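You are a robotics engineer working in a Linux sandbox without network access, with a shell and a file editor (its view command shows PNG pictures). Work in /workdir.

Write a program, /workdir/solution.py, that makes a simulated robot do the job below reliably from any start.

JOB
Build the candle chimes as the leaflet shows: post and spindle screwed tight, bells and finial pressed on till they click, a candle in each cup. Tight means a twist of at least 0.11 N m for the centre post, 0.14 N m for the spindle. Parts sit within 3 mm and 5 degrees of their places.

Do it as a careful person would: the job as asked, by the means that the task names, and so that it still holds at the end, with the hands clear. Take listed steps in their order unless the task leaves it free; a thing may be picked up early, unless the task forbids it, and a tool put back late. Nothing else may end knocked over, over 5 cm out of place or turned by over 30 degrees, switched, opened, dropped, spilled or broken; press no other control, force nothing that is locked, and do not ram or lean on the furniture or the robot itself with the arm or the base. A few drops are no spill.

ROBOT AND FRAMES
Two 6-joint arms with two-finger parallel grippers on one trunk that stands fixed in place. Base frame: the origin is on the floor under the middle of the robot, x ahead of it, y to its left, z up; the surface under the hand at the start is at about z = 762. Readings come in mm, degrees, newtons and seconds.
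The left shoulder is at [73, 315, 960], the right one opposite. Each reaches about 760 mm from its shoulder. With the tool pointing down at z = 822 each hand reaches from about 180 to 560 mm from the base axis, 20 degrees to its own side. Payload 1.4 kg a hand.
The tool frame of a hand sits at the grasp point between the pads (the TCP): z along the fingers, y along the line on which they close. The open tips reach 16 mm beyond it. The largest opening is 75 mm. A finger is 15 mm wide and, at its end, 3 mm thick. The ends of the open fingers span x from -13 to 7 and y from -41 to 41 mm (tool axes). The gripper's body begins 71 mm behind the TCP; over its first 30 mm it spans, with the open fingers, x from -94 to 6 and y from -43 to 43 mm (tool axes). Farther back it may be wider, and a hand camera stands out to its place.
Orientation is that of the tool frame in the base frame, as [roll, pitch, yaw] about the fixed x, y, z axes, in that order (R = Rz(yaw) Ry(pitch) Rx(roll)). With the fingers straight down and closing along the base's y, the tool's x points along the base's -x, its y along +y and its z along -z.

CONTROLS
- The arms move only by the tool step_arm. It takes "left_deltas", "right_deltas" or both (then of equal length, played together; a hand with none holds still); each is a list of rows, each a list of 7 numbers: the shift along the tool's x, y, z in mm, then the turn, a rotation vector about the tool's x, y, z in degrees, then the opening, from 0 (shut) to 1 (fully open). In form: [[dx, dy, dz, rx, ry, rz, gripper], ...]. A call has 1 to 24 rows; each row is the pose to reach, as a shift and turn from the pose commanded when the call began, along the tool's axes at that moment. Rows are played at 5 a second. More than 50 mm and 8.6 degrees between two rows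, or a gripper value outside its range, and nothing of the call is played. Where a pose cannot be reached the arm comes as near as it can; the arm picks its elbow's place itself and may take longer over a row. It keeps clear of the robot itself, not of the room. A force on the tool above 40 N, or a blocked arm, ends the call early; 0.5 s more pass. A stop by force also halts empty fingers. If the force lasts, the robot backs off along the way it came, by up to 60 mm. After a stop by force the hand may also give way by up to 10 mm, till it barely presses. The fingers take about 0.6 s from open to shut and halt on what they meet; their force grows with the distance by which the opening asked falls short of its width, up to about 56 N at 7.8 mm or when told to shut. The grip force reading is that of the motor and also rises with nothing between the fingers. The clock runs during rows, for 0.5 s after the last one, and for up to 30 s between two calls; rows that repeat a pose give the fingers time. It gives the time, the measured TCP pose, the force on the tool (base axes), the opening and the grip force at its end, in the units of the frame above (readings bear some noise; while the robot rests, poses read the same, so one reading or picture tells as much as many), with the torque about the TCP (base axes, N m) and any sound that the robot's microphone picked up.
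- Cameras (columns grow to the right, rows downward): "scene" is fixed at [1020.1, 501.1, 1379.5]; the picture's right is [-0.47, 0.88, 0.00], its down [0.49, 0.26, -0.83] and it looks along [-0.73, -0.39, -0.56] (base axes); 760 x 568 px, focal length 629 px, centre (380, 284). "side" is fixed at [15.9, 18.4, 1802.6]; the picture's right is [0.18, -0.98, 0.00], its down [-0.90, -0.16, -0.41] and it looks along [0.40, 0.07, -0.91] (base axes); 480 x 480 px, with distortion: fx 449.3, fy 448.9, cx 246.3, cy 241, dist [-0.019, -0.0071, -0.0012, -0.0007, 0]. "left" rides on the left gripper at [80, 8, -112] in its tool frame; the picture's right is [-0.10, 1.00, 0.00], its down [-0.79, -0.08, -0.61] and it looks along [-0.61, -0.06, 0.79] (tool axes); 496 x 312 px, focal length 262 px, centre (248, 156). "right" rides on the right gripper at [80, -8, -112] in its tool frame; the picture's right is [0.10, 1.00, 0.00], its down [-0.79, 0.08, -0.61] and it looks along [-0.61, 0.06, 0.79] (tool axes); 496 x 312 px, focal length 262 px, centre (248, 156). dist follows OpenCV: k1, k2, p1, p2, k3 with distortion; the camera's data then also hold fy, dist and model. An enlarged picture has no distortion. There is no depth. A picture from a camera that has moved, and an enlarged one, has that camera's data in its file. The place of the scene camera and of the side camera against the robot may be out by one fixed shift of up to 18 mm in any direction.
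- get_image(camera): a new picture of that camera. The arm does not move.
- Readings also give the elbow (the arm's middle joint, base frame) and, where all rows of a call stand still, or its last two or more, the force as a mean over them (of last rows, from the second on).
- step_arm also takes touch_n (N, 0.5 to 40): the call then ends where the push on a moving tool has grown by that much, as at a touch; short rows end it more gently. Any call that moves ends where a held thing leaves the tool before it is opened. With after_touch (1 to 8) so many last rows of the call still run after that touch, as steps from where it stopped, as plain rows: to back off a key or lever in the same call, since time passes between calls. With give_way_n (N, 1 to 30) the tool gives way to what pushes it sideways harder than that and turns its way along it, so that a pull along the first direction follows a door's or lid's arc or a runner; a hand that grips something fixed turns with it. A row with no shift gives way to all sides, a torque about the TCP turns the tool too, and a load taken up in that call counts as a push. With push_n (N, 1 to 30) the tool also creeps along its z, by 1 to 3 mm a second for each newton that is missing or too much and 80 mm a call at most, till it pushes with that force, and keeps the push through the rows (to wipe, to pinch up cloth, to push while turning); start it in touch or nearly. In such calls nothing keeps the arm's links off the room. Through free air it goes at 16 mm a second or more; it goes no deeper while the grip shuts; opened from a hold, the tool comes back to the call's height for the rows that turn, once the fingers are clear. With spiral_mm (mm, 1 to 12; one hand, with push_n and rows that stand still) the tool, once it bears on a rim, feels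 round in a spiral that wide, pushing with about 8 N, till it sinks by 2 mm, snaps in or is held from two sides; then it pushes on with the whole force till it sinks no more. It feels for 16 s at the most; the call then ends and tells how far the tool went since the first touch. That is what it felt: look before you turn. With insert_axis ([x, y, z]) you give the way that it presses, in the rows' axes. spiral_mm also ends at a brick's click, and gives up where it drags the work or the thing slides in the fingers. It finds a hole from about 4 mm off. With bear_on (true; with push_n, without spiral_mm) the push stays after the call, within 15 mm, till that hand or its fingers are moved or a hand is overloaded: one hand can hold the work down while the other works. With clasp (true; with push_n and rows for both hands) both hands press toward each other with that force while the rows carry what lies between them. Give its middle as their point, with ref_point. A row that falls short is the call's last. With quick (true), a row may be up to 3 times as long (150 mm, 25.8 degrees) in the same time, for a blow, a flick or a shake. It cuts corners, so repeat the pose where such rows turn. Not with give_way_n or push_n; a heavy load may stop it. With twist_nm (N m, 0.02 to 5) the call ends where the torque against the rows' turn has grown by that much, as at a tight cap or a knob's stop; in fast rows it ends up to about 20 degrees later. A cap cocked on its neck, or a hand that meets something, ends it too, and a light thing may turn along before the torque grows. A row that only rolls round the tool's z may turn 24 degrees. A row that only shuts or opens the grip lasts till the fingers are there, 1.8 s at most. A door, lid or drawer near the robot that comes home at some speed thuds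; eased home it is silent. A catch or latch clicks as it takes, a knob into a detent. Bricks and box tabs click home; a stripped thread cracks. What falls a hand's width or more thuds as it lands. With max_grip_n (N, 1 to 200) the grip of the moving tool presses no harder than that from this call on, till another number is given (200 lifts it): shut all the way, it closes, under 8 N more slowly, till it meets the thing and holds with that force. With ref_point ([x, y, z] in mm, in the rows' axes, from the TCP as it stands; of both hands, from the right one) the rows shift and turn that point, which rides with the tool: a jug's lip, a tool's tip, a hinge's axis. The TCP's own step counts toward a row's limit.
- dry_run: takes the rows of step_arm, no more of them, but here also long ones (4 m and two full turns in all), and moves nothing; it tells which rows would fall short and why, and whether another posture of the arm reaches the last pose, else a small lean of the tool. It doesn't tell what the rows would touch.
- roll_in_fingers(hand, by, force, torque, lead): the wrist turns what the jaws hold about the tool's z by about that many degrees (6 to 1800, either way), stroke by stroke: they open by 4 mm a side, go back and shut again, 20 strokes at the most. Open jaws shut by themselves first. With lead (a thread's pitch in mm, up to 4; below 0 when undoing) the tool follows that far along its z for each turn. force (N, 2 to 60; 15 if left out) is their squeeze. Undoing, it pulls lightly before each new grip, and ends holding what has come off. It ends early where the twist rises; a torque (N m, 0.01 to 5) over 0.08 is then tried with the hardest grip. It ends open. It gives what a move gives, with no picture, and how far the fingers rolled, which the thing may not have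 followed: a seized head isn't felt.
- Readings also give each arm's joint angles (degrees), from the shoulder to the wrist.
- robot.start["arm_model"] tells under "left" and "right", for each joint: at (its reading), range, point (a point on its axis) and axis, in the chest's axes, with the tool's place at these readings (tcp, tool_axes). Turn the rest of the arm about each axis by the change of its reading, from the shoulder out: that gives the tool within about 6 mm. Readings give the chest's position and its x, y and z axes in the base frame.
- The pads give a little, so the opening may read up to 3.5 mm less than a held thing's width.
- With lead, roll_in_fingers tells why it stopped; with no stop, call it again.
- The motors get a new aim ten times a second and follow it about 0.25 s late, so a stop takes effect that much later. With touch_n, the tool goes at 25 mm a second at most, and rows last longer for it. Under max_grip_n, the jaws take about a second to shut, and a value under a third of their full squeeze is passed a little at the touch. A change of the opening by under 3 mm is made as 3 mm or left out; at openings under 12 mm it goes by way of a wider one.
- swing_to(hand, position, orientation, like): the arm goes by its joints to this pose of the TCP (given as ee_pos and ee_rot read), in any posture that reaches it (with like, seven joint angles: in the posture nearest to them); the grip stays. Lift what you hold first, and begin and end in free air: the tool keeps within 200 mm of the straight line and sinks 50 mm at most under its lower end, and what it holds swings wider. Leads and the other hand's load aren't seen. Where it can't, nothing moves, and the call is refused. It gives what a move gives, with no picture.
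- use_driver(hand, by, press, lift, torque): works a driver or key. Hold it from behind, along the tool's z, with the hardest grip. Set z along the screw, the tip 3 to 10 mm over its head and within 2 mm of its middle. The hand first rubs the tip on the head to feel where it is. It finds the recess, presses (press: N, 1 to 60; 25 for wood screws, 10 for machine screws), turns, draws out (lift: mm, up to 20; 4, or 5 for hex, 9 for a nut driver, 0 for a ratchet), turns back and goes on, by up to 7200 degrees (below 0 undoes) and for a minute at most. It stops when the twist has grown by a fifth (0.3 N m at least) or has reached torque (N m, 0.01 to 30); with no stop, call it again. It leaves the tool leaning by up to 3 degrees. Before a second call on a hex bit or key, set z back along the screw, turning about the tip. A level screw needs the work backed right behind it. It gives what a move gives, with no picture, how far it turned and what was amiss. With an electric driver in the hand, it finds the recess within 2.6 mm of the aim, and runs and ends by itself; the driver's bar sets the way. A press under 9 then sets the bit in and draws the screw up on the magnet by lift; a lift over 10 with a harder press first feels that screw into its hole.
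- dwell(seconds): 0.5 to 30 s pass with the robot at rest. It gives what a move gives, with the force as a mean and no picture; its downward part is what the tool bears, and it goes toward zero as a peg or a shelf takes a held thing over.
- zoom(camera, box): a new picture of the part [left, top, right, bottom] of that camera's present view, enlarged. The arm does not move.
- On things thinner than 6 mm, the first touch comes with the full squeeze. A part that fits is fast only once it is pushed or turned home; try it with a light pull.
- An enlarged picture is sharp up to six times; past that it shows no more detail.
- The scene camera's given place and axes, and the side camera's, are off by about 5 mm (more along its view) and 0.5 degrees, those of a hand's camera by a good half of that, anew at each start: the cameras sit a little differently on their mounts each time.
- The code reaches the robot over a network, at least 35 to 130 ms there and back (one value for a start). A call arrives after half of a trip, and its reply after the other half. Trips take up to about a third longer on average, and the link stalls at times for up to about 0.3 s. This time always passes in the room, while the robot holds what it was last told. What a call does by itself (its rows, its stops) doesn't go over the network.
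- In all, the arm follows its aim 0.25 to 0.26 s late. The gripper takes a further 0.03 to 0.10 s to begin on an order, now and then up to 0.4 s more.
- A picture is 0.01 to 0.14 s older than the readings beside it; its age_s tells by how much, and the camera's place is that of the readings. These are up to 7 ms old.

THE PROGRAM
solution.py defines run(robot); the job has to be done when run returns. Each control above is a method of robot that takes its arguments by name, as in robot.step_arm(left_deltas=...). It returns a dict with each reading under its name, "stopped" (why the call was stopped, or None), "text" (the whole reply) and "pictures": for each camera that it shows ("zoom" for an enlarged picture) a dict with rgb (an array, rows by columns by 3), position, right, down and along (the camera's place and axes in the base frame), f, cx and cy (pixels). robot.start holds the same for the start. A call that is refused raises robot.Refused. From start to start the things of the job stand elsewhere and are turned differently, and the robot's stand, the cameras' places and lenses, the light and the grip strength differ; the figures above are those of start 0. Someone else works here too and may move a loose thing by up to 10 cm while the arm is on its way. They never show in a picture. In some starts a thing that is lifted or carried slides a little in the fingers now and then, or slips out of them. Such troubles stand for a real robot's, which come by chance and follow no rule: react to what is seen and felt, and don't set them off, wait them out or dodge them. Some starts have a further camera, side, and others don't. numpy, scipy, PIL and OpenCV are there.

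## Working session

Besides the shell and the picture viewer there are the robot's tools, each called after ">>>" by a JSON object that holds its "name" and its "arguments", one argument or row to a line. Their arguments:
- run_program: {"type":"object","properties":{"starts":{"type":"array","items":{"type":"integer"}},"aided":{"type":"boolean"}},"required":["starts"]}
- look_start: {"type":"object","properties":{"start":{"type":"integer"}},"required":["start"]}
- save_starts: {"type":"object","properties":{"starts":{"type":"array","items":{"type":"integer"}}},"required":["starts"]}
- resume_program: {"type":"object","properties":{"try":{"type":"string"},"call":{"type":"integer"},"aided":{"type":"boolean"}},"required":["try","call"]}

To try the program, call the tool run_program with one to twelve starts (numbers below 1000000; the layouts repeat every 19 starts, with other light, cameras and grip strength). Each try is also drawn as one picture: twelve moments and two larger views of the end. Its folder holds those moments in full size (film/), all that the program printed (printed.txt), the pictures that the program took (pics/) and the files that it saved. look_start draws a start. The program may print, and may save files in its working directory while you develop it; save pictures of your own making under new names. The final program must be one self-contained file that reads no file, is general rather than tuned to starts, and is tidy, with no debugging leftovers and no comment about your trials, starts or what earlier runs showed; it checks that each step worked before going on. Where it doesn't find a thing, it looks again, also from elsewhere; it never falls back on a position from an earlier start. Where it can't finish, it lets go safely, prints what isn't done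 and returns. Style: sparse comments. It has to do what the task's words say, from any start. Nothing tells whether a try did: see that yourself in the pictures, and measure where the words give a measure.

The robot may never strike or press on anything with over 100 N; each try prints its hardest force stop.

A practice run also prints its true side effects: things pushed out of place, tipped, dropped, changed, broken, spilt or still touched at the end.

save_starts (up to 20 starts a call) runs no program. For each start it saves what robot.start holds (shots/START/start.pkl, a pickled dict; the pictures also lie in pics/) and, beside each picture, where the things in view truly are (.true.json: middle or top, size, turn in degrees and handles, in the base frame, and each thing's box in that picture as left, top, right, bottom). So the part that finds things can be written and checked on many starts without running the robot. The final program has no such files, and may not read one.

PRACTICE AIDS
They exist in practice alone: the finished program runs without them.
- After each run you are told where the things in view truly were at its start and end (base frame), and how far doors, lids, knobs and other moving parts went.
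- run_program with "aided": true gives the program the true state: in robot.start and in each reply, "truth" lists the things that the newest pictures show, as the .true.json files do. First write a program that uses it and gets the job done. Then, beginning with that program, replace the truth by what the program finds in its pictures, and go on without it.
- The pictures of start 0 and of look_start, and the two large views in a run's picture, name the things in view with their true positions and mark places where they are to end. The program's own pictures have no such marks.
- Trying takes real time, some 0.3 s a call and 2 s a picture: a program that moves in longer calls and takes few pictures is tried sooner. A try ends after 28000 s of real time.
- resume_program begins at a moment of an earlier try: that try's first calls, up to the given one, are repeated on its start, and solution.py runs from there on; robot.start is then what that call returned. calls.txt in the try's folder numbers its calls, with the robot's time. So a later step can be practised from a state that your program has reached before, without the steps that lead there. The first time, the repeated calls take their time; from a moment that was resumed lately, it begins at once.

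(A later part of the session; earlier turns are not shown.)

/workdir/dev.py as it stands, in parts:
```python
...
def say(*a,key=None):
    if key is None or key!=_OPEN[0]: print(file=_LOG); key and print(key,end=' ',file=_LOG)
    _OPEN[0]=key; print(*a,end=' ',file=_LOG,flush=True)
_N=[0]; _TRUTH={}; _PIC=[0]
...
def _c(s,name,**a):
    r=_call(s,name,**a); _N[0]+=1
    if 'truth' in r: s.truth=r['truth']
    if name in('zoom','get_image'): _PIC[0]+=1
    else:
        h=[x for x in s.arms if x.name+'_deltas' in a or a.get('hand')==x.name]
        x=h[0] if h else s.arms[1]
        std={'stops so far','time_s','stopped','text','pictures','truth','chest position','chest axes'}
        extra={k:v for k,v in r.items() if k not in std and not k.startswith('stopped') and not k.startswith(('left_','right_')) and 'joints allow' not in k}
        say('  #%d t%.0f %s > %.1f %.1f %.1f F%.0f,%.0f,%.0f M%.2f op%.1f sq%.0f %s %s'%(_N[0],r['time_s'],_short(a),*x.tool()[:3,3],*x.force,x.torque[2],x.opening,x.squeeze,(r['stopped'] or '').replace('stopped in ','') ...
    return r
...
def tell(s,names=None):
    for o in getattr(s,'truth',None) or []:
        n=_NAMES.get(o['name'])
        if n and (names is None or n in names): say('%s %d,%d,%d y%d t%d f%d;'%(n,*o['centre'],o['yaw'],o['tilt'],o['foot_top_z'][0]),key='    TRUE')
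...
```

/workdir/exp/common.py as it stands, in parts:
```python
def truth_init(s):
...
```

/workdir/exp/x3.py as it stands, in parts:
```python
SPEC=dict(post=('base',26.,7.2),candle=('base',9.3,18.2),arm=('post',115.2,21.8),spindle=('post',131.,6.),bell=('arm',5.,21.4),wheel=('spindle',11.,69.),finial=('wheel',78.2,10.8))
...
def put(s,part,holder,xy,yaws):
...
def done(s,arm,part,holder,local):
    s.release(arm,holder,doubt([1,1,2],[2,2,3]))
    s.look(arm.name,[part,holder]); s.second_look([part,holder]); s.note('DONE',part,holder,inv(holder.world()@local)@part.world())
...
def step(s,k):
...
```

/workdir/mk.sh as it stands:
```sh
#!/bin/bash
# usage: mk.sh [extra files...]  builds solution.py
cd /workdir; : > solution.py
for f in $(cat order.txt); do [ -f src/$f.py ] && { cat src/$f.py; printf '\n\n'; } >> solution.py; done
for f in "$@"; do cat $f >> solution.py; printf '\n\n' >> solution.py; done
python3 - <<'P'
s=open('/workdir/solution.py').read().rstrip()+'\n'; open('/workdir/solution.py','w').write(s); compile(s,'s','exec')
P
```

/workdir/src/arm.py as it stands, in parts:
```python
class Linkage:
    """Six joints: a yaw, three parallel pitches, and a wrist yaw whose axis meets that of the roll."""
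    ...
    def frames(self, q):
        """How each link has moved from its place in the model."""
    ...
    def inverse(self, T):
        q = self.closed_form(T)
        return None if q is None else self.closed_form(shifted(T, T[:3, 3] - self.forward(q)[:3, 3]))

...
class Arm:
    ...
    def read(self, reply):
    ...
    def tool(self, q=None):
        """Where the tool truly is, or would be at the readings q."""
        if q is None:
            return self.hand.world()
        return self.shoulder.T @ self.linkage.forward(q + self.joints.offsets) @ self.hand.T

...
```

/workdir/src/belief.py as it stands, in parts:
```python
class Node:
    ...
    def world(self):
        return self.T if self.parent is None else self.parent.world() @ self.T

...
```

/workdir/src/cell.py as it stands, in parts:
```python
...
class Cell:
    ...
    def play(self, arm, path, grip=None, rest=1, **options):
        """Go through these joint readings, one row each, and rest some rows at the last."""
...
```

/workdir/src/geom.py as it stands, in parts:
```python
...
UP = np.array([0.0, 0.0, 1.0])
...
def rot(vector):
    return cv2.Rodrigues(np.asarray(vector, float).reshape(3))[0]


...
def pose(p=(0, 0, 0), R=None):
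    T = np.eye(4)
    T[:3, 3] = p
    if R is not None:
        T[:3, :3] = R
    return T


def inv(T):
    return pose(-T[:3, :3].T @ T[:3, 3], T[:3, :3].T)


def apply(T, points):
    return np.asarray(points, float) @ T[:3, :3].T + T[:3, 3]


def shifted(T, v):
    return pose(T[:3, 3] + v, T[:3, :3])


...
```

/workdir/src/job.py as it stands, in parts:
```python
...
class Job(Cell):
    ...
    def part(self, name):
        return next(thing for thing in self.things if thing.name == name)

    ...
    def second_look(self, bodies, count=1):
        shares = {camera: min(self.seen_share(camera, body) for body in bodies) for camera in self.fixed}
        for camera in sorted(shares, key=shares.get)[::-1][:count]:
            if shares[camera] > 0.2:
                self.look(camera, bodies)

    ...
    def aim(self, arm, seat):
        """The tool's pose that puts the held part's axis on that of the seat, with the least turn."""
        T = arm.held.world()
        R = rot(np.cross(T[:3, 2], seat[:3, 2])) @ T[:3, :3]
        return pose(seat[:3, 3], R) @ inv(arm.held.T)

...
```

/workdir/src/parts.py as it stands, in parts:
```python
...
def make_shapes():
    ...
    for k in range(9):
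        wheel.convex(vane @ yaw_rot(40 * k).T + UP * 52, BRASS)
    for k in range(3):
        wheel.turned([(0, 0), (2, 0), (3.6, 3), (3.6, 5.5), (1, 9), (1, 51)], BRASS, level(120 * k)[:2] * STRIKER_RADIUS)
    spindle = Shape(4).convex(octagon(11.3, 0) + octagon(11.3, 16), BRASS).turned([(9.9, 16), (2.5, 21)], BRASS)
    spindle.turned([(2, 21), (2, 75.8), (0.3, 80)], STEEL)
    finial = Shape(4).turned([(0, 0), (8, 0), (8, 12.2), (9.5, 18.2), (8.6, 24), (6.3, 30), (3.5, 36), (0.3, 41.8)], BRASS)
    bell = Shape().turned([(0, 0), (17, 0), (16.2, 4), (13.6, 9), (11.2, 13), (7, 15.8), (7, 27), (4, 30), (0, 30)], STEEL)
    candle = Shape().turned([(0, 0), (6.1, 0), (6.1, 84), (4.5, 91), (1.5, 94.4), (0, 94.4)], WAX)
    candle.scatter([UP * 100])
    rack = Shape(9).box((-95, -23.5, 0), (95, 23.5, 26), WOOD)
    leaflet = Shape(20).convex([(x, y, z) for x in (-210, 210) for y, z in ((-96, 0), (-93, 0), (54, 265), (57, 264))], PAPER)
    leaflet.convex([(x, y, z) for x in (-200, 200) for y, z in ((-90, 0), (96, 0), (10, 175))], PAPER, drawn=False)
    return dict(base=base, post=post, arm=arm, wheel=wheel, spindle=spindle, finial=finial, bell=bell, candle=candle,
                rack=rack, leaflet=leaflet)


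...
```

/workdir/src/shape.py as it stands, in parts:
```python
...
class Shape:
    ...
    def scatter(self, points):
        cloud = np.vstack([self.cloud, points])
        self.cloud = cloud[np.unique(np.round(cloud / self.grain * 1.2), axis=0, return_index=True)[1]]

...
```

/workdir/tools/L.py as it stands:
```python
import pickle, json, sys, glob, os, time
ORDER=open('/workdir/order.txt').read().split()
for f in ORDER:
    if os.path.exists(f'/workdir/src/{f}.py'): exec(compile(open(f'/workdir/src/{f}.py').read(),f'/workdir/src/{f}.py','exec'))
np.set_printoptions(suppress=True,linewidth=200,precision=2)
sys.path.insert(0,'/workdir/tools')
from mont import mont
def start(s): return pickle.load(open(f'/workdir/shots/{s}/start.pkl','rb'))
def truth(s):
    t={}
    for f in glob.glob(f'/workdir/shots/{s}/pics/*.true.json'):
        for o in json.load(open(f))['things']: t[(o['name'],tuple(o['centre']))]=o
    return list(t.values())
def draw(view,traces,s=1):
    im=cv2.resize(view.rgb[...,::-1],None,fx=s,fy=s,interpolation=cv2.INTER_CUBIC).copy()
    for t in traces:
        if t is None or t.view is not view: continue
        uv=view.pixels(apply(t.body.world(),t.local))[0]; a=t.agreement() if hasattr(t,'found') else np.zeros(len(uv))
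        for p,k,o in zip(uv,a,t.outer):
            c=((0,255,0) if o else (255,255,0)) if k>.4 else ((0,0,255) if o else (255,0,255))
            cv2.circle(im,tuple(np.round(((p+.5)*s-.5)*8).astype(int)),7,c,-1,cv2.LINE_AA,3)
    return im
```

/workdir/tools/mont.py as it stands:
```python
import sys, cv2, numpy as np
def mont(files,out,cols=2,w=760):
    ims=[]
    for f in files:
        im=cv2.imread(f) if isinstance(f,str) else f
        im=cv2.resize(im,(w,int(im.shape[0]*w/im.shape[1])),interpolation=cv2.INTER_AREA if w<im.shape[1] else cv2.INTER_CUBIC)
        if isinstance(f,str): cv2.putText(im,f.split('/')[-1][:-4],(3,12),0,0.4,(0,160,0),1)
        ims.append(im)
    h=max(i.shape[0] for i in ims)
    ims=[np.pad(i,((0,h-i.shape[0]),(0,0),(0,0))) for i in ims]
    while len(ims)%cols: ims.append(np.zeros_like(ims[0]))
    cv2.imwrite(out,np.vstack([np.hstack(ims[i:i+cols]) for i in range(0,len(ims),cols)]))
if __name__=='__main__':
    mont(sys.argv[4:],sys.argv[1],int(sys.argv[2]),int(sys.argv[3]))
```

```bash
cd /workdir && python3 - <<'E'
s=open('dev.py').read()
s=s.replace("    if 'truth' in r: s.truth=r['truth']\n","    if 'truth' in r: s.truth=r['truth']\n    if name not in('zoom','get_image'): _pk.dump((_N[0],name,a,{k:v for k,v in r.items() if k not in('pictures','truth')}),_DUMP); _DUMP.flush()\n")
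s=s.replace("_N=[0];","_DUMP=open('calls.pkl','wb'); _N=[0];")
open('dev.py','w').write(s)
s=open('src/parts.py').read()
s=s.replace("[(0, 0), (6.1, 0), (6.1, 84), (4.5, 91), (1.5, 94.4), (0, 94.4)]","[(0, 0), (5.6, 0), (6.1, 20), (6.1, 89.5), (4.5, 96.5), (1.5, 100), (0, 100)]").replace("candle.scatter([UP * 100])","candle.scatter([UP * 107])")
open('src/parts.py','w').write(s)
E
cat > exp/x4.py <<'E'
def press(s,arm,part,holder,local):
    for k in range(16):
        s.line(arm,shifted(arm.tool(),-UP*5),step=2.5,rest=2)
        s.second_look([part,holder]); tell(s,[part.name])
        if 'click' in s.reply['text'] or arm.force[2]>33 or s.reply['stopped']: say(s.reply['text'][-300:]); break
    s.play(arm,[],rest=3)
def lower(s,arm,seat,touch,beyond):
    s.line(arm,shifted(s.aim(arm,seat),-UP*0),step=3,rest=0,touch_n=20); return (inv(seat)@arm.held.world())[2,3]
Job.lower=lower
_line=Job.line
def line(s,arm,T,step=30.,turn=7.,**o):
    if o.get('touch_n'): o['touch_n']=20
    return _line(s,arm,T,step,turn,**o)
Job.line=line
def run(robot):
    import traceback
    s=Job(robot); truth_init(s); SPEC['bell']=('arm',8.,18.4)
    base,post,bar,spindle,wheel,finial=[s.part(n) for n in('base','post','arm','spindle','wheel','finial')]; any_=range(0,360,20)
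    step(s,0)
    for b,h,xy in [(s.part('bell'),bar,(58.2,0)),(finial,wheel,(0,0))]:
        try:
            arm,local=put(s,b,h,xy,any_); press(s,arm,b,h,local); done(s,arm,b,h,local)
        except Exception: say(traceback.format_exc())
E
./mk.sh dev.py exp/common.py exp/x3.py exp/x4.py
```

```text
(no output)
```

>>> {"name": "run_program", "arguments": {
  "starts": [4,7,12,14],
  "aided": true
}}

```text
start 4: the program ran to its end; ended at 173 s after 155 calls; force stops 0; side effects: none; picture: runs/011_start4/film.png
truly, at the start (base frame, mm): chime base middle [303.0, 36.0, 779.0], turned -99.0 degrees; chime candle middle [453.0, 273.0, 818.0], turned -90.0 degrees; chime candle middle [453.0, 228.0, 818.0], turned -90.0 degrees; chime candle middle [453.0, 183.0, 818.0], turned -90.0 degrees; chime candle middle [453.0, 138.0, 818.0], turned -90.0 degrees; bell arm middle [268.0, -178.0, 775.0], turned 147.0 degrees; vane wheel middle [273.0, -310.0, 806.0], turned -86.0 degrees; centre post middle [490.0, -121.0, 830.0], turned -93.0 degrees; spindle middle [458.0, -40.0, 773.0], turned 125.0 degrees; bell middle [363.0, 233.0, 777.0], turned -156.0 degrees; bell middle [482.0, 64.0, 777.0], turned -26.0 degrees; flame finial middle [239.0, 181.0, 771.0], turned 54.0 degrees; leaflet middle [646.0, -168.0, 895.0], turned -83.0 degrees; candle rack middle [453.0, 206.0, 775.0], turned -90.0 degrees
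truly, at the end (base frame, mm): chime base middle [303.0, 36.0, 779.0], turned -99.0 degrees; chime candle middle [453.0, 273.0, 818.0], turned -90.0 degrees; chime candle middle [453.0, 228.0, 818.0], turned -90.0 degrees; chime candle middle [453.0, 183.0, 818.0], turned -90.0 degrees; chime candle middle [453.0, 138.0, 818.0], turned -90.0 degrees; bell arm middle [258.0, -162.0, 775.0], turned 141.0 degrees; vane wheel middle [278.0, -331.0, 806.0], turned -85.0 degrees; centre post middle [490.0, -121.0, 830.0], turned -93.0 degrees; spindle middle [458.0, -40.0, 773.0], turned 125.0 degrees; bell middle [201.0, -171.0, 773.0], turned 118.0 degrees; bell middle [482.0, 64.0, 777.0], turned -26.0 degrees; flame finial middle [300.0, -366.0, 820.0], turned 8.0 degrees; travel candle middle [20.0, -620.0, 758.0], turned -168.0 degrees; leaflet middle [646.0, -168.0, 895.0], turned -83.0 degrees; tea light box middle [30.0, -720.0, 757.0], turned 178.0 degrees

start 7: the program ran to its end; ended at 174 s after 166 calls; force stops 0; side effects: none; picture: runs/011_start7/film.png
truly, at the start (base frame, mm): chime base middle [383.0, -45.0, 779.0], turned -5.0 degrees; chime candle middle [577.0, 272.0, 818.0], turned -91.0 degrees; chime candle middle [576.0, 227.0, 818.0], turned -91.0 degrees; chime candle middle [575.0, 182.0, 818.0], turned -91.0 degrees; chime candle middle [575.0, 137.0, 818.0], turned -91.0 degrees; bell arm middle [546.0, -56.0, 775.0], turned -110.0 degrees; vane wheel middle [461.0, -310.0, 806.0], turned -136.0 degrees; centre post middle [500.0, -190.0, 830.0], turned -93.0 degrees; spindle middle [333.0, -175.0, 773.0], turned -52.0 degrees; bell middle [451.0, 284.0, 777.0], turned 46.0 degrees; bell middle [387.0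, 134.0, 777.0], turned 99.0 degrees; flame finial middle [391.0, 305.0, 771.0], turned 49.0 degrees; leaflet middle [730.0, -131.0, 895.0], turned -84.0 degrees; flapjack middle [573.0, 694.0, 779.0], turned -170.0 degrees
truly, at the end (base frame, mm): chime base middle [383.0, -45.0, 779.0], turned -5.0 degrees; chime candle middle [577.0, 272.0, 818.0], turned -91.0 degrees; chime candle middle [576.0, 227.0, 818.0], turned -91.0 degrees; chime candle middle [575.0, 182.0, 818.0], turned -91.0 degrees; chime candle middle [575.0, 137.0, 818.0], turned -91.0 degrees; bell arm middle [560.0, -76.0, 775.0], turned -95.0 degrees; vane wheel middle [472.0, -320.0, 806.0], turned -134.0 degrees; centre post middle [500.0, -190.0, 830.0], turned -93.0 degrees; spindle middle [333.0, -175.0, 773.0], turned -52.0 degrees; bell middle [555.0, -134.0, 785.0], turned 32.0 degrees; bell middle [387.0, 134.0, 777.0], turned 99.0 degrees; flame finial middle [472.0, -319.0, 862.0], turned 113.0 degrees; leaflet middle [730.0, -131.0, 895.0], turned -84.0 degrees; travel candle middle [70.0, -620.0, 758.0], turned -168.0 degrees; tea light box middle [80.0, -720.0, 757.0], turned 178.0 degrees; votive box middle [-35.0, -620.0, 761.0], turned 176.0 degrees

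start 12: the program ran to its end; ended at 169 s after 135 calls; force stops 0; side effects: none; picture: runs/011_start12/film.png
truly, at the start (base frame, mm): chime base middle [415.0, -23.0, 779.0], turned 168.0 degrees; chime candle middle [448.0, 330.0, 818.0], turned -112.0 degrees; chime candle middle [430.0, 288.0, 818.0], turned -112.0 degrees; chime candle middle [413.0, 247.0, 818.0], turned -112.0 degrees; chime candle middle [396.0, 205.0, 818.0], turned -112.0 degrees; bell arm middle [295.0, -145.0, 775.0], turned -90.0 degrees; vane wheel middle [318.0, -309.0, 806.0], turned -8.0 degrees; centre post middle [520.0, -188.0, 830.0], turned -91.0 degrees; spindle middle [473.0, -301.0, 773.0], turned 60.0 degrees; bell middle [316.0, 157.0, 777.0], turned -70.0 degrees; bell middle [558.0, 181.0, 777.0], turned 99.0 degrees; flame finial middle [226.0, 365.0, 771.0], turned -52.0 degrees; candle rack middle [422.0, 268.0, 775.0], turned -112.0 degrees; flapjack middle [523.0, 694.0, 779.0], turned -171.0 degrees; flapjack middle [556.0, 700.0, 779.0], turned -171.0 degrees; leaflet middle [669.0, -126.0, 895.0], turned -86.0 degrees
truly, at the end (base frame, mm): chime base middle [415.0, -23.0, 779.0], turned 168.0 degrees; chime candle middle [448.0, 330.0, 818.0], turned -112.0 degrees; chime candle middle [430.0, 288.0, 818.0], turned -112.0 degrees; chime candle middle [413.0, 247.0, 818.0], turned -112.0 degrees; chime candle middle [396.0, 205.0, 818.0], turned -112.0 degrees; bell arm middle [287.0, -147.0, 775.0], turned -104.0 degrees; vane wheel middle [324.0, -325.0, 806.0], turned -10.0 degrees; centre post middle [520.0, -188.0, 830.0], turned -91.0 degrees; spindle middle [473.0, -301.0, 773.0], turned 60.0 degrees; bell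 middle [300.0, -209.0, 773.0], turned -79.0 degrees; bell middle [558.0, 181.0, 777.0], turned 99.0 degrees; flame finial middle [324.0, -325.0, 862.0], turned 104.0 degrees; travel candle middle [20.0, -620.0, 758.0], turned -168.0 degrees; leaflet middle [669.0, -126.0, 895.0], turned -86.0 degrees

start 14: the program ran to its end; ended at 155 s after 111 calls; force stops 0; side effects: none; picture: runs/011_start14/film.png
truly, at the start (base frame, mm): chime base middle [404.0, 9.0, 779.0], turned 29.0 degrees; chime candle middle [521.0, 317.0, 818.0], turned -66.0 degrees; chime candle middle [539.0, 275.0, 818.0], turned -66.0 degrees; chime candle middle [557.0, 234.0, 818.0], turned -66.0 degrees; chime candle middle [575.0, 193.0, 818.0], turned -66.0 degrees; bell arm middle [310.0, -171.0, 775.0], turned -174.0 degrees; vane wheel middle [377.0, -323.0, 806.0], turned 99.0 degrees; centre post middle [558.0, -111.0, 830.0], turned -92.0 degrees; spindle middle [469.0, -170.0, 773.0], turned 58.0 degrees; bell middle [418.0, 220.0, 777.0], turned -60.0 degrees; bell middle [327.0, 365.0, 777.0], turned -115.0 degrees; flame finial middle [292.0, 265.0, 771.0], turned -129.0 degrees; candle rack middle [548.0, 255.0, 775.0], turned -66.0 degrees; flapjack middle [573.0, 694.0, 779.0], turned -171.0 degrees; leaflet middle [730.0, -147.0, 895.0], turned -96.0 degrees
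truly, at the end (base frame, mm): chime base middle [404.0, 9.0, 779.0], turned 29.0 degrees; chime candle middle [521.0, 317.0, 818.0], turned -66.0 degrees; chime candle middle [539.0, 275.0, 818.0], turned -66.0 degrees; chime candle middle [557.0, 234.0, 818.0], turned -66.0 degrees; chime candle middle [575.0, 193.0, 818.0], turned -66.0 degrees; bell arm middle [313.0, -174.0, 775.0], turned -171.0 degrees; vane wheel middle [385.0, -338.0, 806.0], turned 100.0 degrees; centre post middle [558.0, -111.0, 830.0], turned -92.0 degrees; spindle middle [469.0, -170.0, 773.0], turned 58.0 degrees; bell middle [425.0, 308.0, 777.0], turned -68.0 degrees; bell middle [327.0, 365.0, 777.0], turned -115.0 degrees; flame finial middle [385.0, -338.0, 862.0], turned 113.0 degrees; tea light box middle [80.0, -720.0, 757.0], turned 178.0 degrees; leaflet middle [730.0, -147.0, 895.0], turned -96.0 degrees
```

```bash
cd /workdir; for s in 7 12; do echo == $s; grep -v '@' runs/011_start$s/log.txt | cut -c1-175 | sed 's/ sd.*//; s/; bell [0-9,]*777.*f762;//' | awk '/CHOSEN/{print} /LEFT/{f=1} /DONE/{f=0;print} f' | tr -d '\n' | sed 's/  #/\n#/g; s/CHOSEN/\nCHOSEN/g; s/L5 5.0mm 0.0d g0//g;s/R5 5.0mm 0.0d g0//g' | cut -c1-200; echo; done; grep -h -A3 -i 'slid\|left the\|slip' runs/011_start*/log.txt | head -20 | cut -c1-250
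```

```text
== 7

CHOSEN bell left pitch 45 [  0.3  20.5 139.3 -25.   81.6 -10.7] [41.3 57.9 66.8  9.1 84.9 -7.1] LEFT 8.8 lowered off [ 1.3 -1.7  9.9] tilt 0.6    TRUE arm 546,-56,775 y-110 t0 f762; bell 527,-111,794 
#44 t59  > 525.4 -108.4 811.7 F0,-0,0 M0.02 op12.6 sq55       TRUE bell 529,-112,794 y10 t0 f779 
#46 t61  > 527.0 -109.5 811.0 F-0,0,2 M0.01 op12.6 sq55       TRUE bell 531,-114,794 y10 t1 f779 
#48 t63  > 529.1 -111.3 810.6 F-1,0,2 M0.02 op12.6 sq55       TRUE bell 533,-115,794 y10 t2 f778 
#50 t64  > 528.6 -111.1 802.1 F-1,1,3 M0.04 op12.6 sq55       TRUE bell 533,-115,785 y10 t2 f770 
#52 t66  > 529.6 -111.5 801.4 F-2,1,3 M-0.03 op12.6 sq55       TRUE bell 534,-116,785 y10 t2 f770 
#54 t68  > 531.6 -113.6 801.7 F-0,1,4 M0.01 op12.6 sq55       TRUE bell 536,-118,786 y10 t3 f770 
#56 t70  > 533.6 -115.6 801.5 F-1,2,5 M0.00 op12.6 sq55       TRUE bell 538,-120,786 y10 t3 f769 
#58 t72  > 536.1 -117.6 801.0 F-1,-0,6 M0.02 op12.6 sq55       TRUE bell 541,-122,786 y10 t4 f769 
#60 t73  > 537.2 -118.5 800.9 F-1,0,5 M0.01 op12.6 sq55       TRUE bell 542,-123,786 y10 t5 f769 
#62 t75  > 539.7 -120.2 800.6 F-1,1,6 M0.02 op12.6 sq55       TRUE bell 545,-125,786 y11 t6 f769 
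#64 t77  > 541.7 -122.8 800.4 F-1,1,7 M0.01 op12.6 sq55       TRUE bell 547,-127,786 y11 t6 f769 
#66 t78  > 543.9 -124.4 799.9 F-1,2,8 M0.00 op12.6 sq55       TRUE bell 550,-129,786 y11 t6 f769 
#68 t80  > 545.0 -125.0 799.5 F-1,0,7 M0.03 op12.6 sq55       TRUE bell 551,-130,786 y12 t6 f769 
#70 t82  > 546.5 -127.6 799.0 F-1,2,8 M-0.01 op12.5 sq55       TRUE bell 553,-132,786 y13 t4 f769 
#72 t84  > 548.1 -128.9 797.4 F-3,1,8 M0.02 op12.5 sq55       TRUE bell 555,-133,785 y15 t2 f770 
#74 t86  > 548.8 -129.7 797.2 F-2,2,9 M-0.01 op12.5 sq55       TRUE bell 556,-134,785 y15 t2 f770 
#76 t87 L4 0.0mm 0.0d g0 > 548.7 -129.5 797.0 F-1,2,8 M0.00 op12.5 sq55   
#77 t88 L3 6.5mm 0.0d g0 > 549.7 -128.5 797.9 F3,-3,6 M0.06 op12.5 sq55   
#78 t89 L2 5.0mm 0.0d g0 > 549.6 -128.6 797.2 F-5,5,7 M-0.02 op12.5 sq55   
#79 t90 L2 5.4mm 0.0d g0 > 549.0 -129.4 798.2 F-0,0,6 M-0.01 op12.5 sq55   
#80 t92 L3 0.0mm 0.0d g30 > 537.9 -119.0 778.7 F-1,2,4 M-0.02 op29.5 sq0   
#81 t93 L6 40.0mm 0.0d g30 > 524.9 -107.0 777.9 F-1,1,-1 M-0.02 op29.5 sq0   DONE off [ 23.5 -30.2  -0.3] tilt 1.9
CHOSEN finial left pitch 78 [-8.6 43.5 97.1 51.  81.6 40. ] [ 52.8  72.   52.7 -24.7  69.5  -4.2] LEFT 1.0 lowered off [-0.   0.4  1.2] tilt 0.1    TRUE wheel 462,-310,806 y-135 t0 f762; finial 462,-3
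#127 t140  > 460.1 -304.4 851.4 F-1,0,1 M0.01 op17.2 sq55       TRUE finial 462,-310,862 y109 t1 f841; 
#129 t141  > 461.6 -304.6 851.1 F-2,1,2 M0.06 op17.2 sq55       TRUE finial 463,-311,862 y109 t2 f841; 
#131 t143  > 462.0 -305.5 851.3 F-2,2,2 M0.04 op17.2 sq55       TRUE finial 464,-312,862 y109 t3 f841; 
#133 t145  > 463.4 -307.4 851.0 F-2,2,2 M0.05 op17.2 sq55       TRUE finial 465,-313,862 y109 t3 f841; 
#135 t147  > 463.8 -307.6 851.1 F-1,-0,3 M0.06 op17.2 sq55       TRUE finial 465,-313,862 y109 t4 f841; 
#137 t148  > 464.6 -308.6 850.9 F-1,2,2 M0.06 op17.2 sq55       TRUE finial 466,-314,862 y109 t5 f841; 
#139 t150  > 465.2 -309.7 851.0 F-1,2,4 M-0.02 op17.2 sq55       TRUE finial 466,-315,862 y109 t5 f841; 
#141 t152  > 466.1 -310.1 850.9 F-1,2,3 M0.01 op17.2 sq55       TRUE finial 467,-316,862 y109 t6 f840; 
#143 t154  > 466.5 -310.6 850.8 F-2,2,4 M-0.02 op17.2 sq55       TRUE finial 467,-316,862 y109 t6 f840; 
#145 t156  > 467.0 -311.2 850.4 F-2,2,5 M-0.01 op17.2 sq55       TRUE finial 467,-317,862 y109 t6 f840; 
#147 t157  > 467.6 -312.8 850.5 F-3,4,7 M0.13 op17.2 sq56       TRUE finial 468,-318,862 y109 t6 f840; 
#149 t159  > 467.7 -312.8 850.1 F-5,4,8 M0.12 op17.2 sq55       TRUE finial 468,-318,862 y109 t6 f841; 
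#151 t161  > 467.9 -312.6 850.0 F-3,4,10 M0.15 op17.2 sq55       TRUE finial 468,-318,862 y109 t6 f841; 
#153 t162  > 468.0 -312.4 849.8 F-5,5,13 M0.19 op17.2 sq55       TRUE finial 469,-318,862 y109 t6 f841; 
#155 t164  > 468.8 -312.8 849.8 F-5,4,13 M0.32 op17.2 sq55       TRUE finial 470,-318,863 y110 t6 f841; 
#157 t166  > 469.8 -314.0 850.5 F-6,8,14 M0.37 op17.2 sq55       TRUE finial 471,-318,863 y110 t6 f842; 
#159 t168 L4 0.0mm 0.0d g0 > 470.3 -313.5 850.5 F-6,7,14 M0.35 op17.2 sq55   
#160 t169 L3 11.4mm 0.0d g0 > 470.2 -312.8 851.8 F-2,2,11 M0.23 op17.2 sq55   
#161 t170 L3 9.0mm 0.0d g0 > 469.9 -312.4 852.4 F1,-2,7 M0.04 op17.2 sq55   
#162 t171 L2 5.8mm 0.0d g0 > 469.6 -312.4 852.9 F2,-3,5 M0.01 op17.2 sq55   
#163 t172 L3 0.0mm 0.0d g34 > 469.5 -312.3 852.6 F2,-2,5 M-0.06 op34.2 sq0   
#164 t174 L6 40.0mm 0.0d g34 > 465.8 -305.5 840.6 F2,-1,0 M-0.02 op34.2 sq0   DONE off [12.6  8.2  1.7] tilt 3.2

== 12

CHOSEN bell right pitch 15 [ 61.6  61.2  53.   49.2  88.7 -10.7] [ 23.2   6.1 141.4  15.9  89.1  -9. ] LEFT 9.3 lowered off [-2.2  2.3  9.5] tilt 0.6    TRUE arm 295,-145,775 y-90 t0 f762; bell 298,-2
#49 t70  > 295.3 -203.1 812.7 F-3,-0,15 M0.03 op12.7 sq54       TRUE bell 298,-201,794 y-111 t6 f776 
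#50 t71  > 297.1 -202.5 811.5 F-3,-1,17 M0.00 op12.7 sq54       TRUE bell 299,-201,793 y-111 t15 f773 
#51 t73  > 306.6 -197.3 803.0 F1,1,10 M0.03 op12.7 sq54       TRUE bell 306,-198,787 y-100 t61 f760 
#52 t74  > 311.5 -192.5 797.2 F0,1,6 M-0.01 op12.4 sq54       TRUE bell 311,-193,784 y-86 t79 f760 
#53 t76  > 312.7 -192.0 795.4 F0,1,11 M-0.02 op12.4 sq54       TRUE bell 312,-192,783 y-78 t83 f760 
#54 t78  > 315.8 -190.2 791.8 F0,2,10 M0.02 op12.4 sq54       TRUE bell 314,-191,781 y-55 t93 f758 
#55 t79  > 318.2 -189.2 788.3 F1,1,12 M-0.06 op12.4 sq54       TRUE bell 316,-190,778 y-36 t101 f754 
#56 t81  > 320.0 -188.4 785.7 F-1,1,16 M-0.04 op12.4 sq54       TRUE bell 317,-189,777 y-26 t107 f751 
#57 t82  > 321.8 -187.7 783.7 F-0,0,18 M0.00 op12.7 sq54       TRUE bell 318,-189,776 y-21 t112 f749 
#58 t84  > 324.2 -187.5 780.6 F-0,-0,20 M-0.03 op12.4 sq54       TRUE bell 319,-190,774 y-19 t117 f747 
#59 t86  > 325.3 -187.0 779.2 F-2,-1,25 M-0.01 op12.4 sq54       TRUE bell 320,-190,774 y-18 t119 f746 
#60 t87  > 324.1 -187.4 776.0 F-4,-1,28 M0.01 op12.4 sq54       TRUE bell 320,-190,774 y-18 t119 f746 
#61 t89  > 324.3 -187.1 775.6 F-5,-2,35 M0.03 op12.4 sq54       TRUE bell 320,-189,773 y-18 t119 f746 ght_gripper_force: 53.8right_joint angles: [24.4, 13.8, 0.0, 143.5, -1.8, 89.3, -7.2]right_elbow: 
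#62 t90 R4 0.0mm 0.0d g0 > 324.7 -186.9 775.6 F-5,-3,35 M0.02 op12.4 sq54   
#63 t92 R6 27.9mm 0.0d g0 > 324.7 -187.2 780.4 F2,1,5 M0.01 op12.4 sq54   
#64 t93 R2 4.2mm 0.0d g0 > 315.7 -191.2 780.6 F2,1,-0 M0.02 op12.4 sq54   
#65 t94 R3 0.0mm 0.0d g30 > 317.3 -195.0 780.8 F2,0,2 M-0.03 op30.2 sq0   
#66 t96 R6 39.9mm 0.0d g30 > 294.9 -204.4 810.6 F0,-0,-1 M0.06 op30.5 sq0   DONE off [-23.6  20.1 -23.2] tilt 5.9
CHOSEN finial left pitch 68 [  5.9  24.5 139.5  33.1 110.3 -41.9] [ 67.9  52.6  83.5 -26.1  89.9   1.5] LEFT 3.1 lowered off [ 0.8 -0.6  3.4] tilt 0.3    TRUE wheel 318,-310,806 y-8 t0 f762; finial 31
#96 t133  > 314.8 -304.2 853.4 F2,0,2 M-0.01 op17.0 sq54       TRUE finial 317,-310,862 y102 t1 f841; 
#98 t134  > 315.0 -306.0 853.5 F-0,1,2 M0.03 op17.0 sq54       TRUE finial 318,-312,863 y102 t2 f842; 
#100 t136  > 315.9 -308.2 854.0 F-0,1,3 M-0.02 op17.0 sq55       TRUE finial 319,-314,863 y102 t3 f842; 
#102 t138  > 316.2 -309.7 852.9 F-1,2,2 M-0.01 op17.0 sq54       TRUE finial 319,-315,862 y102 t4 f841; 
#104 t140  > 316.8 -311.0 853.3 F-0,2,3 M-0.01 op17.0 sq54       TRUE finial 320,-316,863 y101 t4 f841; 
#106 t142  > 317.9 -312.6 853.1 F-0,1,3 M-0.02 op17.0 sq54       TRUE finial 320,-318,863 y101 t5 f841; 
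#108 t144  > 318.3 -314.0 851.5 F-1,2,4 M0.00 op17.0 sq54       TRUE finial 321,-320,862 y101 t6 f840; 
#110 t146  > 318.4 -315.1 851.2 F-1,1,4 M-0.03 op17.0 sq54       TRUE finial 321,-320,862 y101 t6 f841; 
#112 t147  > 318.4 -316.4 850.8 F-2,3,6 M0.01 op17.3 sq54       TRUE finial 322,-322,862 y101 t7 f840; 
#114 t149  > 318.8 -318.2 851.0 F-1,2,6 M-0.02 op17.3 sq54       TRUE finial 322,-323,862 y101 t7 f840; 
#116 t151  > 319.3 -319.1 851.3 F-1,2,6 M0.02 op17.3 sq53       TRUE finial 323,-324,862 y101 t7 f840; 
#118 t153  > 319.5 -319.0 851.2 F-1,2,8 M0.04 op17.3 sq55       TRUE finial 323,-324,862 y101 t7 f840; 
#120 t155  > 319.5 -319.1 851.1 F-1,5,10 M0.06 op17.3 sq54       TRUE finial 323,-324,862 y101 t7 f840; 
#122 t157  > 319.2 -319.3 851.0 F-2,4,12 M0.09 op17.3 sq54       TRUE finial 323,-324,862 y101 t7 f841; 
#124 t159  > 319.2 -319.3 851.2 F-3,7,15 M0.11 op17.3 sq54       TRUE finial 323,-324,863 y101 t7 f841; 
#126 t160  > 319.2 -319.8 851.6 F-3,8,16 M0.12 op17.3 sq54       TRUE finial 323,-324,863 y101 t7 f841; 
#128 t162 L4 0.0mm 0.0d g0 > 319.4 -319.9 852.0 F-3,6,16 M0.16 op17.3 sq54   
#129 t164 L4 13.0mm 0.0d g0 > 320.3 -319.2 852.1 F-3,9,12 M0.09 op17.3 sq54   
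#130 t165 L3 9.8mm 0.0d g0 > 320.5 -319.5 852.8 F-2,4,7 M0.08 op17.0 sq54   
#131 t166 L2 5.7mm 0.0d g0 > 320.4 -319.6 853.2 F-1,2,6 M0.04 op17.0 sq54   
#132 t167 L3 0.0mm 0.0d g34 > 320.5 -319.2 852.3 F-1,1,7 M0.03 op34.0 sq0   
#133 t169 L6 39.8mm 0.0d g34 > 314.5 -304.0 832.9 F0,1,-1 M-0.04 op34.0 sq0   DONE off [18.1 -0.3  1.1] tilt 0.9
```

```bash
cd /workdir && cat > tools/dyn.py <<'E'
exec(open('/workdir/tools/L.py').read())
def load(run,s):
    f=open(f'/workdir/runs/{run}_start{s}/calls.pkl','rb'); out=[]
    while True:
        try: out.append(pickle.load(f))
        except EOFError: break
    return out
def rd(r,h): return pose(r[h+'_ee_pos'],Rotation.from_euler('xyz',r[h+'_ee_rot'],degrees=True).as_matrix())
def series(run,s,h):
    st=start(s%19) if s<19 else None; L=Linkage(st['arm_model'][h]); mount=pose(L.origin+st['chest position'])
    C=rd(st,h); out=[]
    for n,name,a,r in load(run,s):
        if h+'_deltas' not in a: continue
        row=np.array(a[h+'_deltas'][-1]); C=C@pose(row[:3],rot(np.radians(row[3:6])))
        T=rd(r,h)
        if r['stopped']: C=T
        q=L.inverse(inv(mount)@T); qc=L.inverse(inv(mount)@C)
        if q is None or qc is None: continue
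        Fs=[mount@F for F in L.frames(q)]; ax=np.array([F[:3,:3]@x for F,x in zip(Fs,L.axes)]); pt=np.array([apply(F,p) for F,p in zip(Fs,L.points)])
        J=np.vstack([np.cross(ax,T[:3,3]-pt).T/1000,ax.T]); W=np.r_[r[h+'_contact_force'],r[h+'_wrist_torque']]
        out.append((n,q,qc,J.T@W,W,bool(r['stopped']),len(a[h+'_deltas'])))
    return out
if __name__=='__main__':
    ims=[]
    for s,h in((7,'left'),(12,'left'),(12,'right'),(4,'left'),(14,'left')):
        o=series('011',s,h); q=np.array([x[1] for x in o]); e=np.degrees(np.array([x[2] for x in o])-q); tau=np.array([x[3] for x in o])
        print(s,h,len(o)); row=[]
        for i in range(6):
            A=np.c_[e[:,i],np.ones(len(e))]; c=np.linalg.lstsq(A,tau[:,i],rcond=None)[0]
            print('   j%d K %.1f Nm/rad  e0 %.2f  res %.3f  e range %.2f %.2f'%(i,-c[0]*57.3,-c[1]/c[0],np.std(A@c-tau[:,i]),e[:,i].min(),e[:,i].max()))
            im=np.full((200,250,3),255,np.uint8); mv=np.degrees(np.diff(q[:,i],prepend=q[0,i]))
            cv2.line(im,(125,0),(125,200),(200,200,200)); cv2.line(im,(0,100),(250,100),(200,200,200))
            for a,b,m in zip(e[:,i],tau[:,i],mv): cv2.circle(im,(int(125+a*50),int(100+b*(40 if i<3 else 200))),2,(0,0,255) if m>.15 else (255,0,0) if m<-.15 else (0,160,0),-1)
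            row.append(im)
        ims.append(np.hstack(row))
    cv2.imwrite('/tmp/m.png',np.vstack(ims))
E
python3 tools/dyn.py
```

```text
7 left 88
   j0 K -3.1 Nm/rad  e0 -1.34  res 0.357  e range -0.31 0.18
   j1 K 75.2 Nm/rad  e0 0.01  res 0.546  e range -0.88 4.98
   j2 K 76.1 Nm/rad  e0 0.11  res 0.726  e range -0.73 2.39
   j3 K 10.4 Nm/rad  e0 -0.22  res 0.421  e range -0.99 6.80
   j4 K 3.8 Nm/rad  e0 -0.63  res 0.148  e range -0.51 0.61
   j5 K 7.9 Nm/rad  e0 0.22  res 0.064  e range -0.97 0.41
12 left 41
   j0 K 17.1 Nm/rad  e0 0.04  res 0.282  e range -0.15 0.31
   j1 K 76.2 Nm/rad  e0 0.06  res 0.448  e range -0.70 5.57
   j2 K 80.7 Nm/rad  e0 0.04  res 0.472  e range -0.54 1.41
   j3 K 10.6 Nm/rad  e0 -0.03  res 0.269  e range -0.63 4.86
   j4 K 3.2 Nm/rad  e0 0.21  res 0.093  e range -0.53 0.28
   j5 K 5.3 Nm/rad  e0 -0.04  res 0.054  e range -0.27 0.55
12 right 41
   j0 K 20.9 Nm/rad  e0 0.14  res 0.182  e range -0.35 0.55
   j1 K 73.3 Nm/rad  e0 0.11  res 0.432  e range -0.45 6.27
   j2 K 80.8 Nm/rad  e0 0.06  res 0.679  e range -1.30 3.03
   j3 K 8.6 Nm/rad  e0 -0.13  res 0.527  e range -3.78 5.36
   j4 K 5.6 Nm/rad  e0 -0.01  res 0.095  e range -0.28 1.05
   j5 K 3.3 Nm/rad  e0 0.17  res 0.057  e range -0.56 0.55
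4 left 80
   j0 K 4.9 Nm/rad  e0 -0.25  res 0.277  e range -0.24 0.35
   j1 K 77.5 Nm/rad  e0 -0.13  res 0.600  e range -0.81 8.74
   j2 K 77.0 Nm/rad  e0 0.01  res 0.429  e range -0.51 3.60
   j3 K 8.5 Nm/rad  e0 -0.48  res 0.401  e range -9.11 8.17
   j4 K -3.0 Nm/rad  e0 0.43  res 0.109  e range -0.51 0.42
   j5 K 9.6 Nm/rad  e0 0.02  res 0.054  e range -0.36 0.26
14 left 79
   j0 K -18.5 Nm/rad  e0 -0.05  res 0.302  e range -0.20 0.34
   j1 K 13.7 Nm/rad  e0 -2.89  res 1.873  e range -0.58 11.17
   j2 K 14.9 Nm/rad  e0 -2.52  res 1.096  e range -1.37 3.70
   j3 K 3.0 Nm/rad  e0 -5.97  res 0.547  e range -11.97 3.44
   j4 K 9.9 Nm/rad  e0 -0.08  res 0.098  e range -0.58 0.36
   j5 K 2.6 Nm/rad  e0 0.18  res 0.049  e range -0.46 0.55
```

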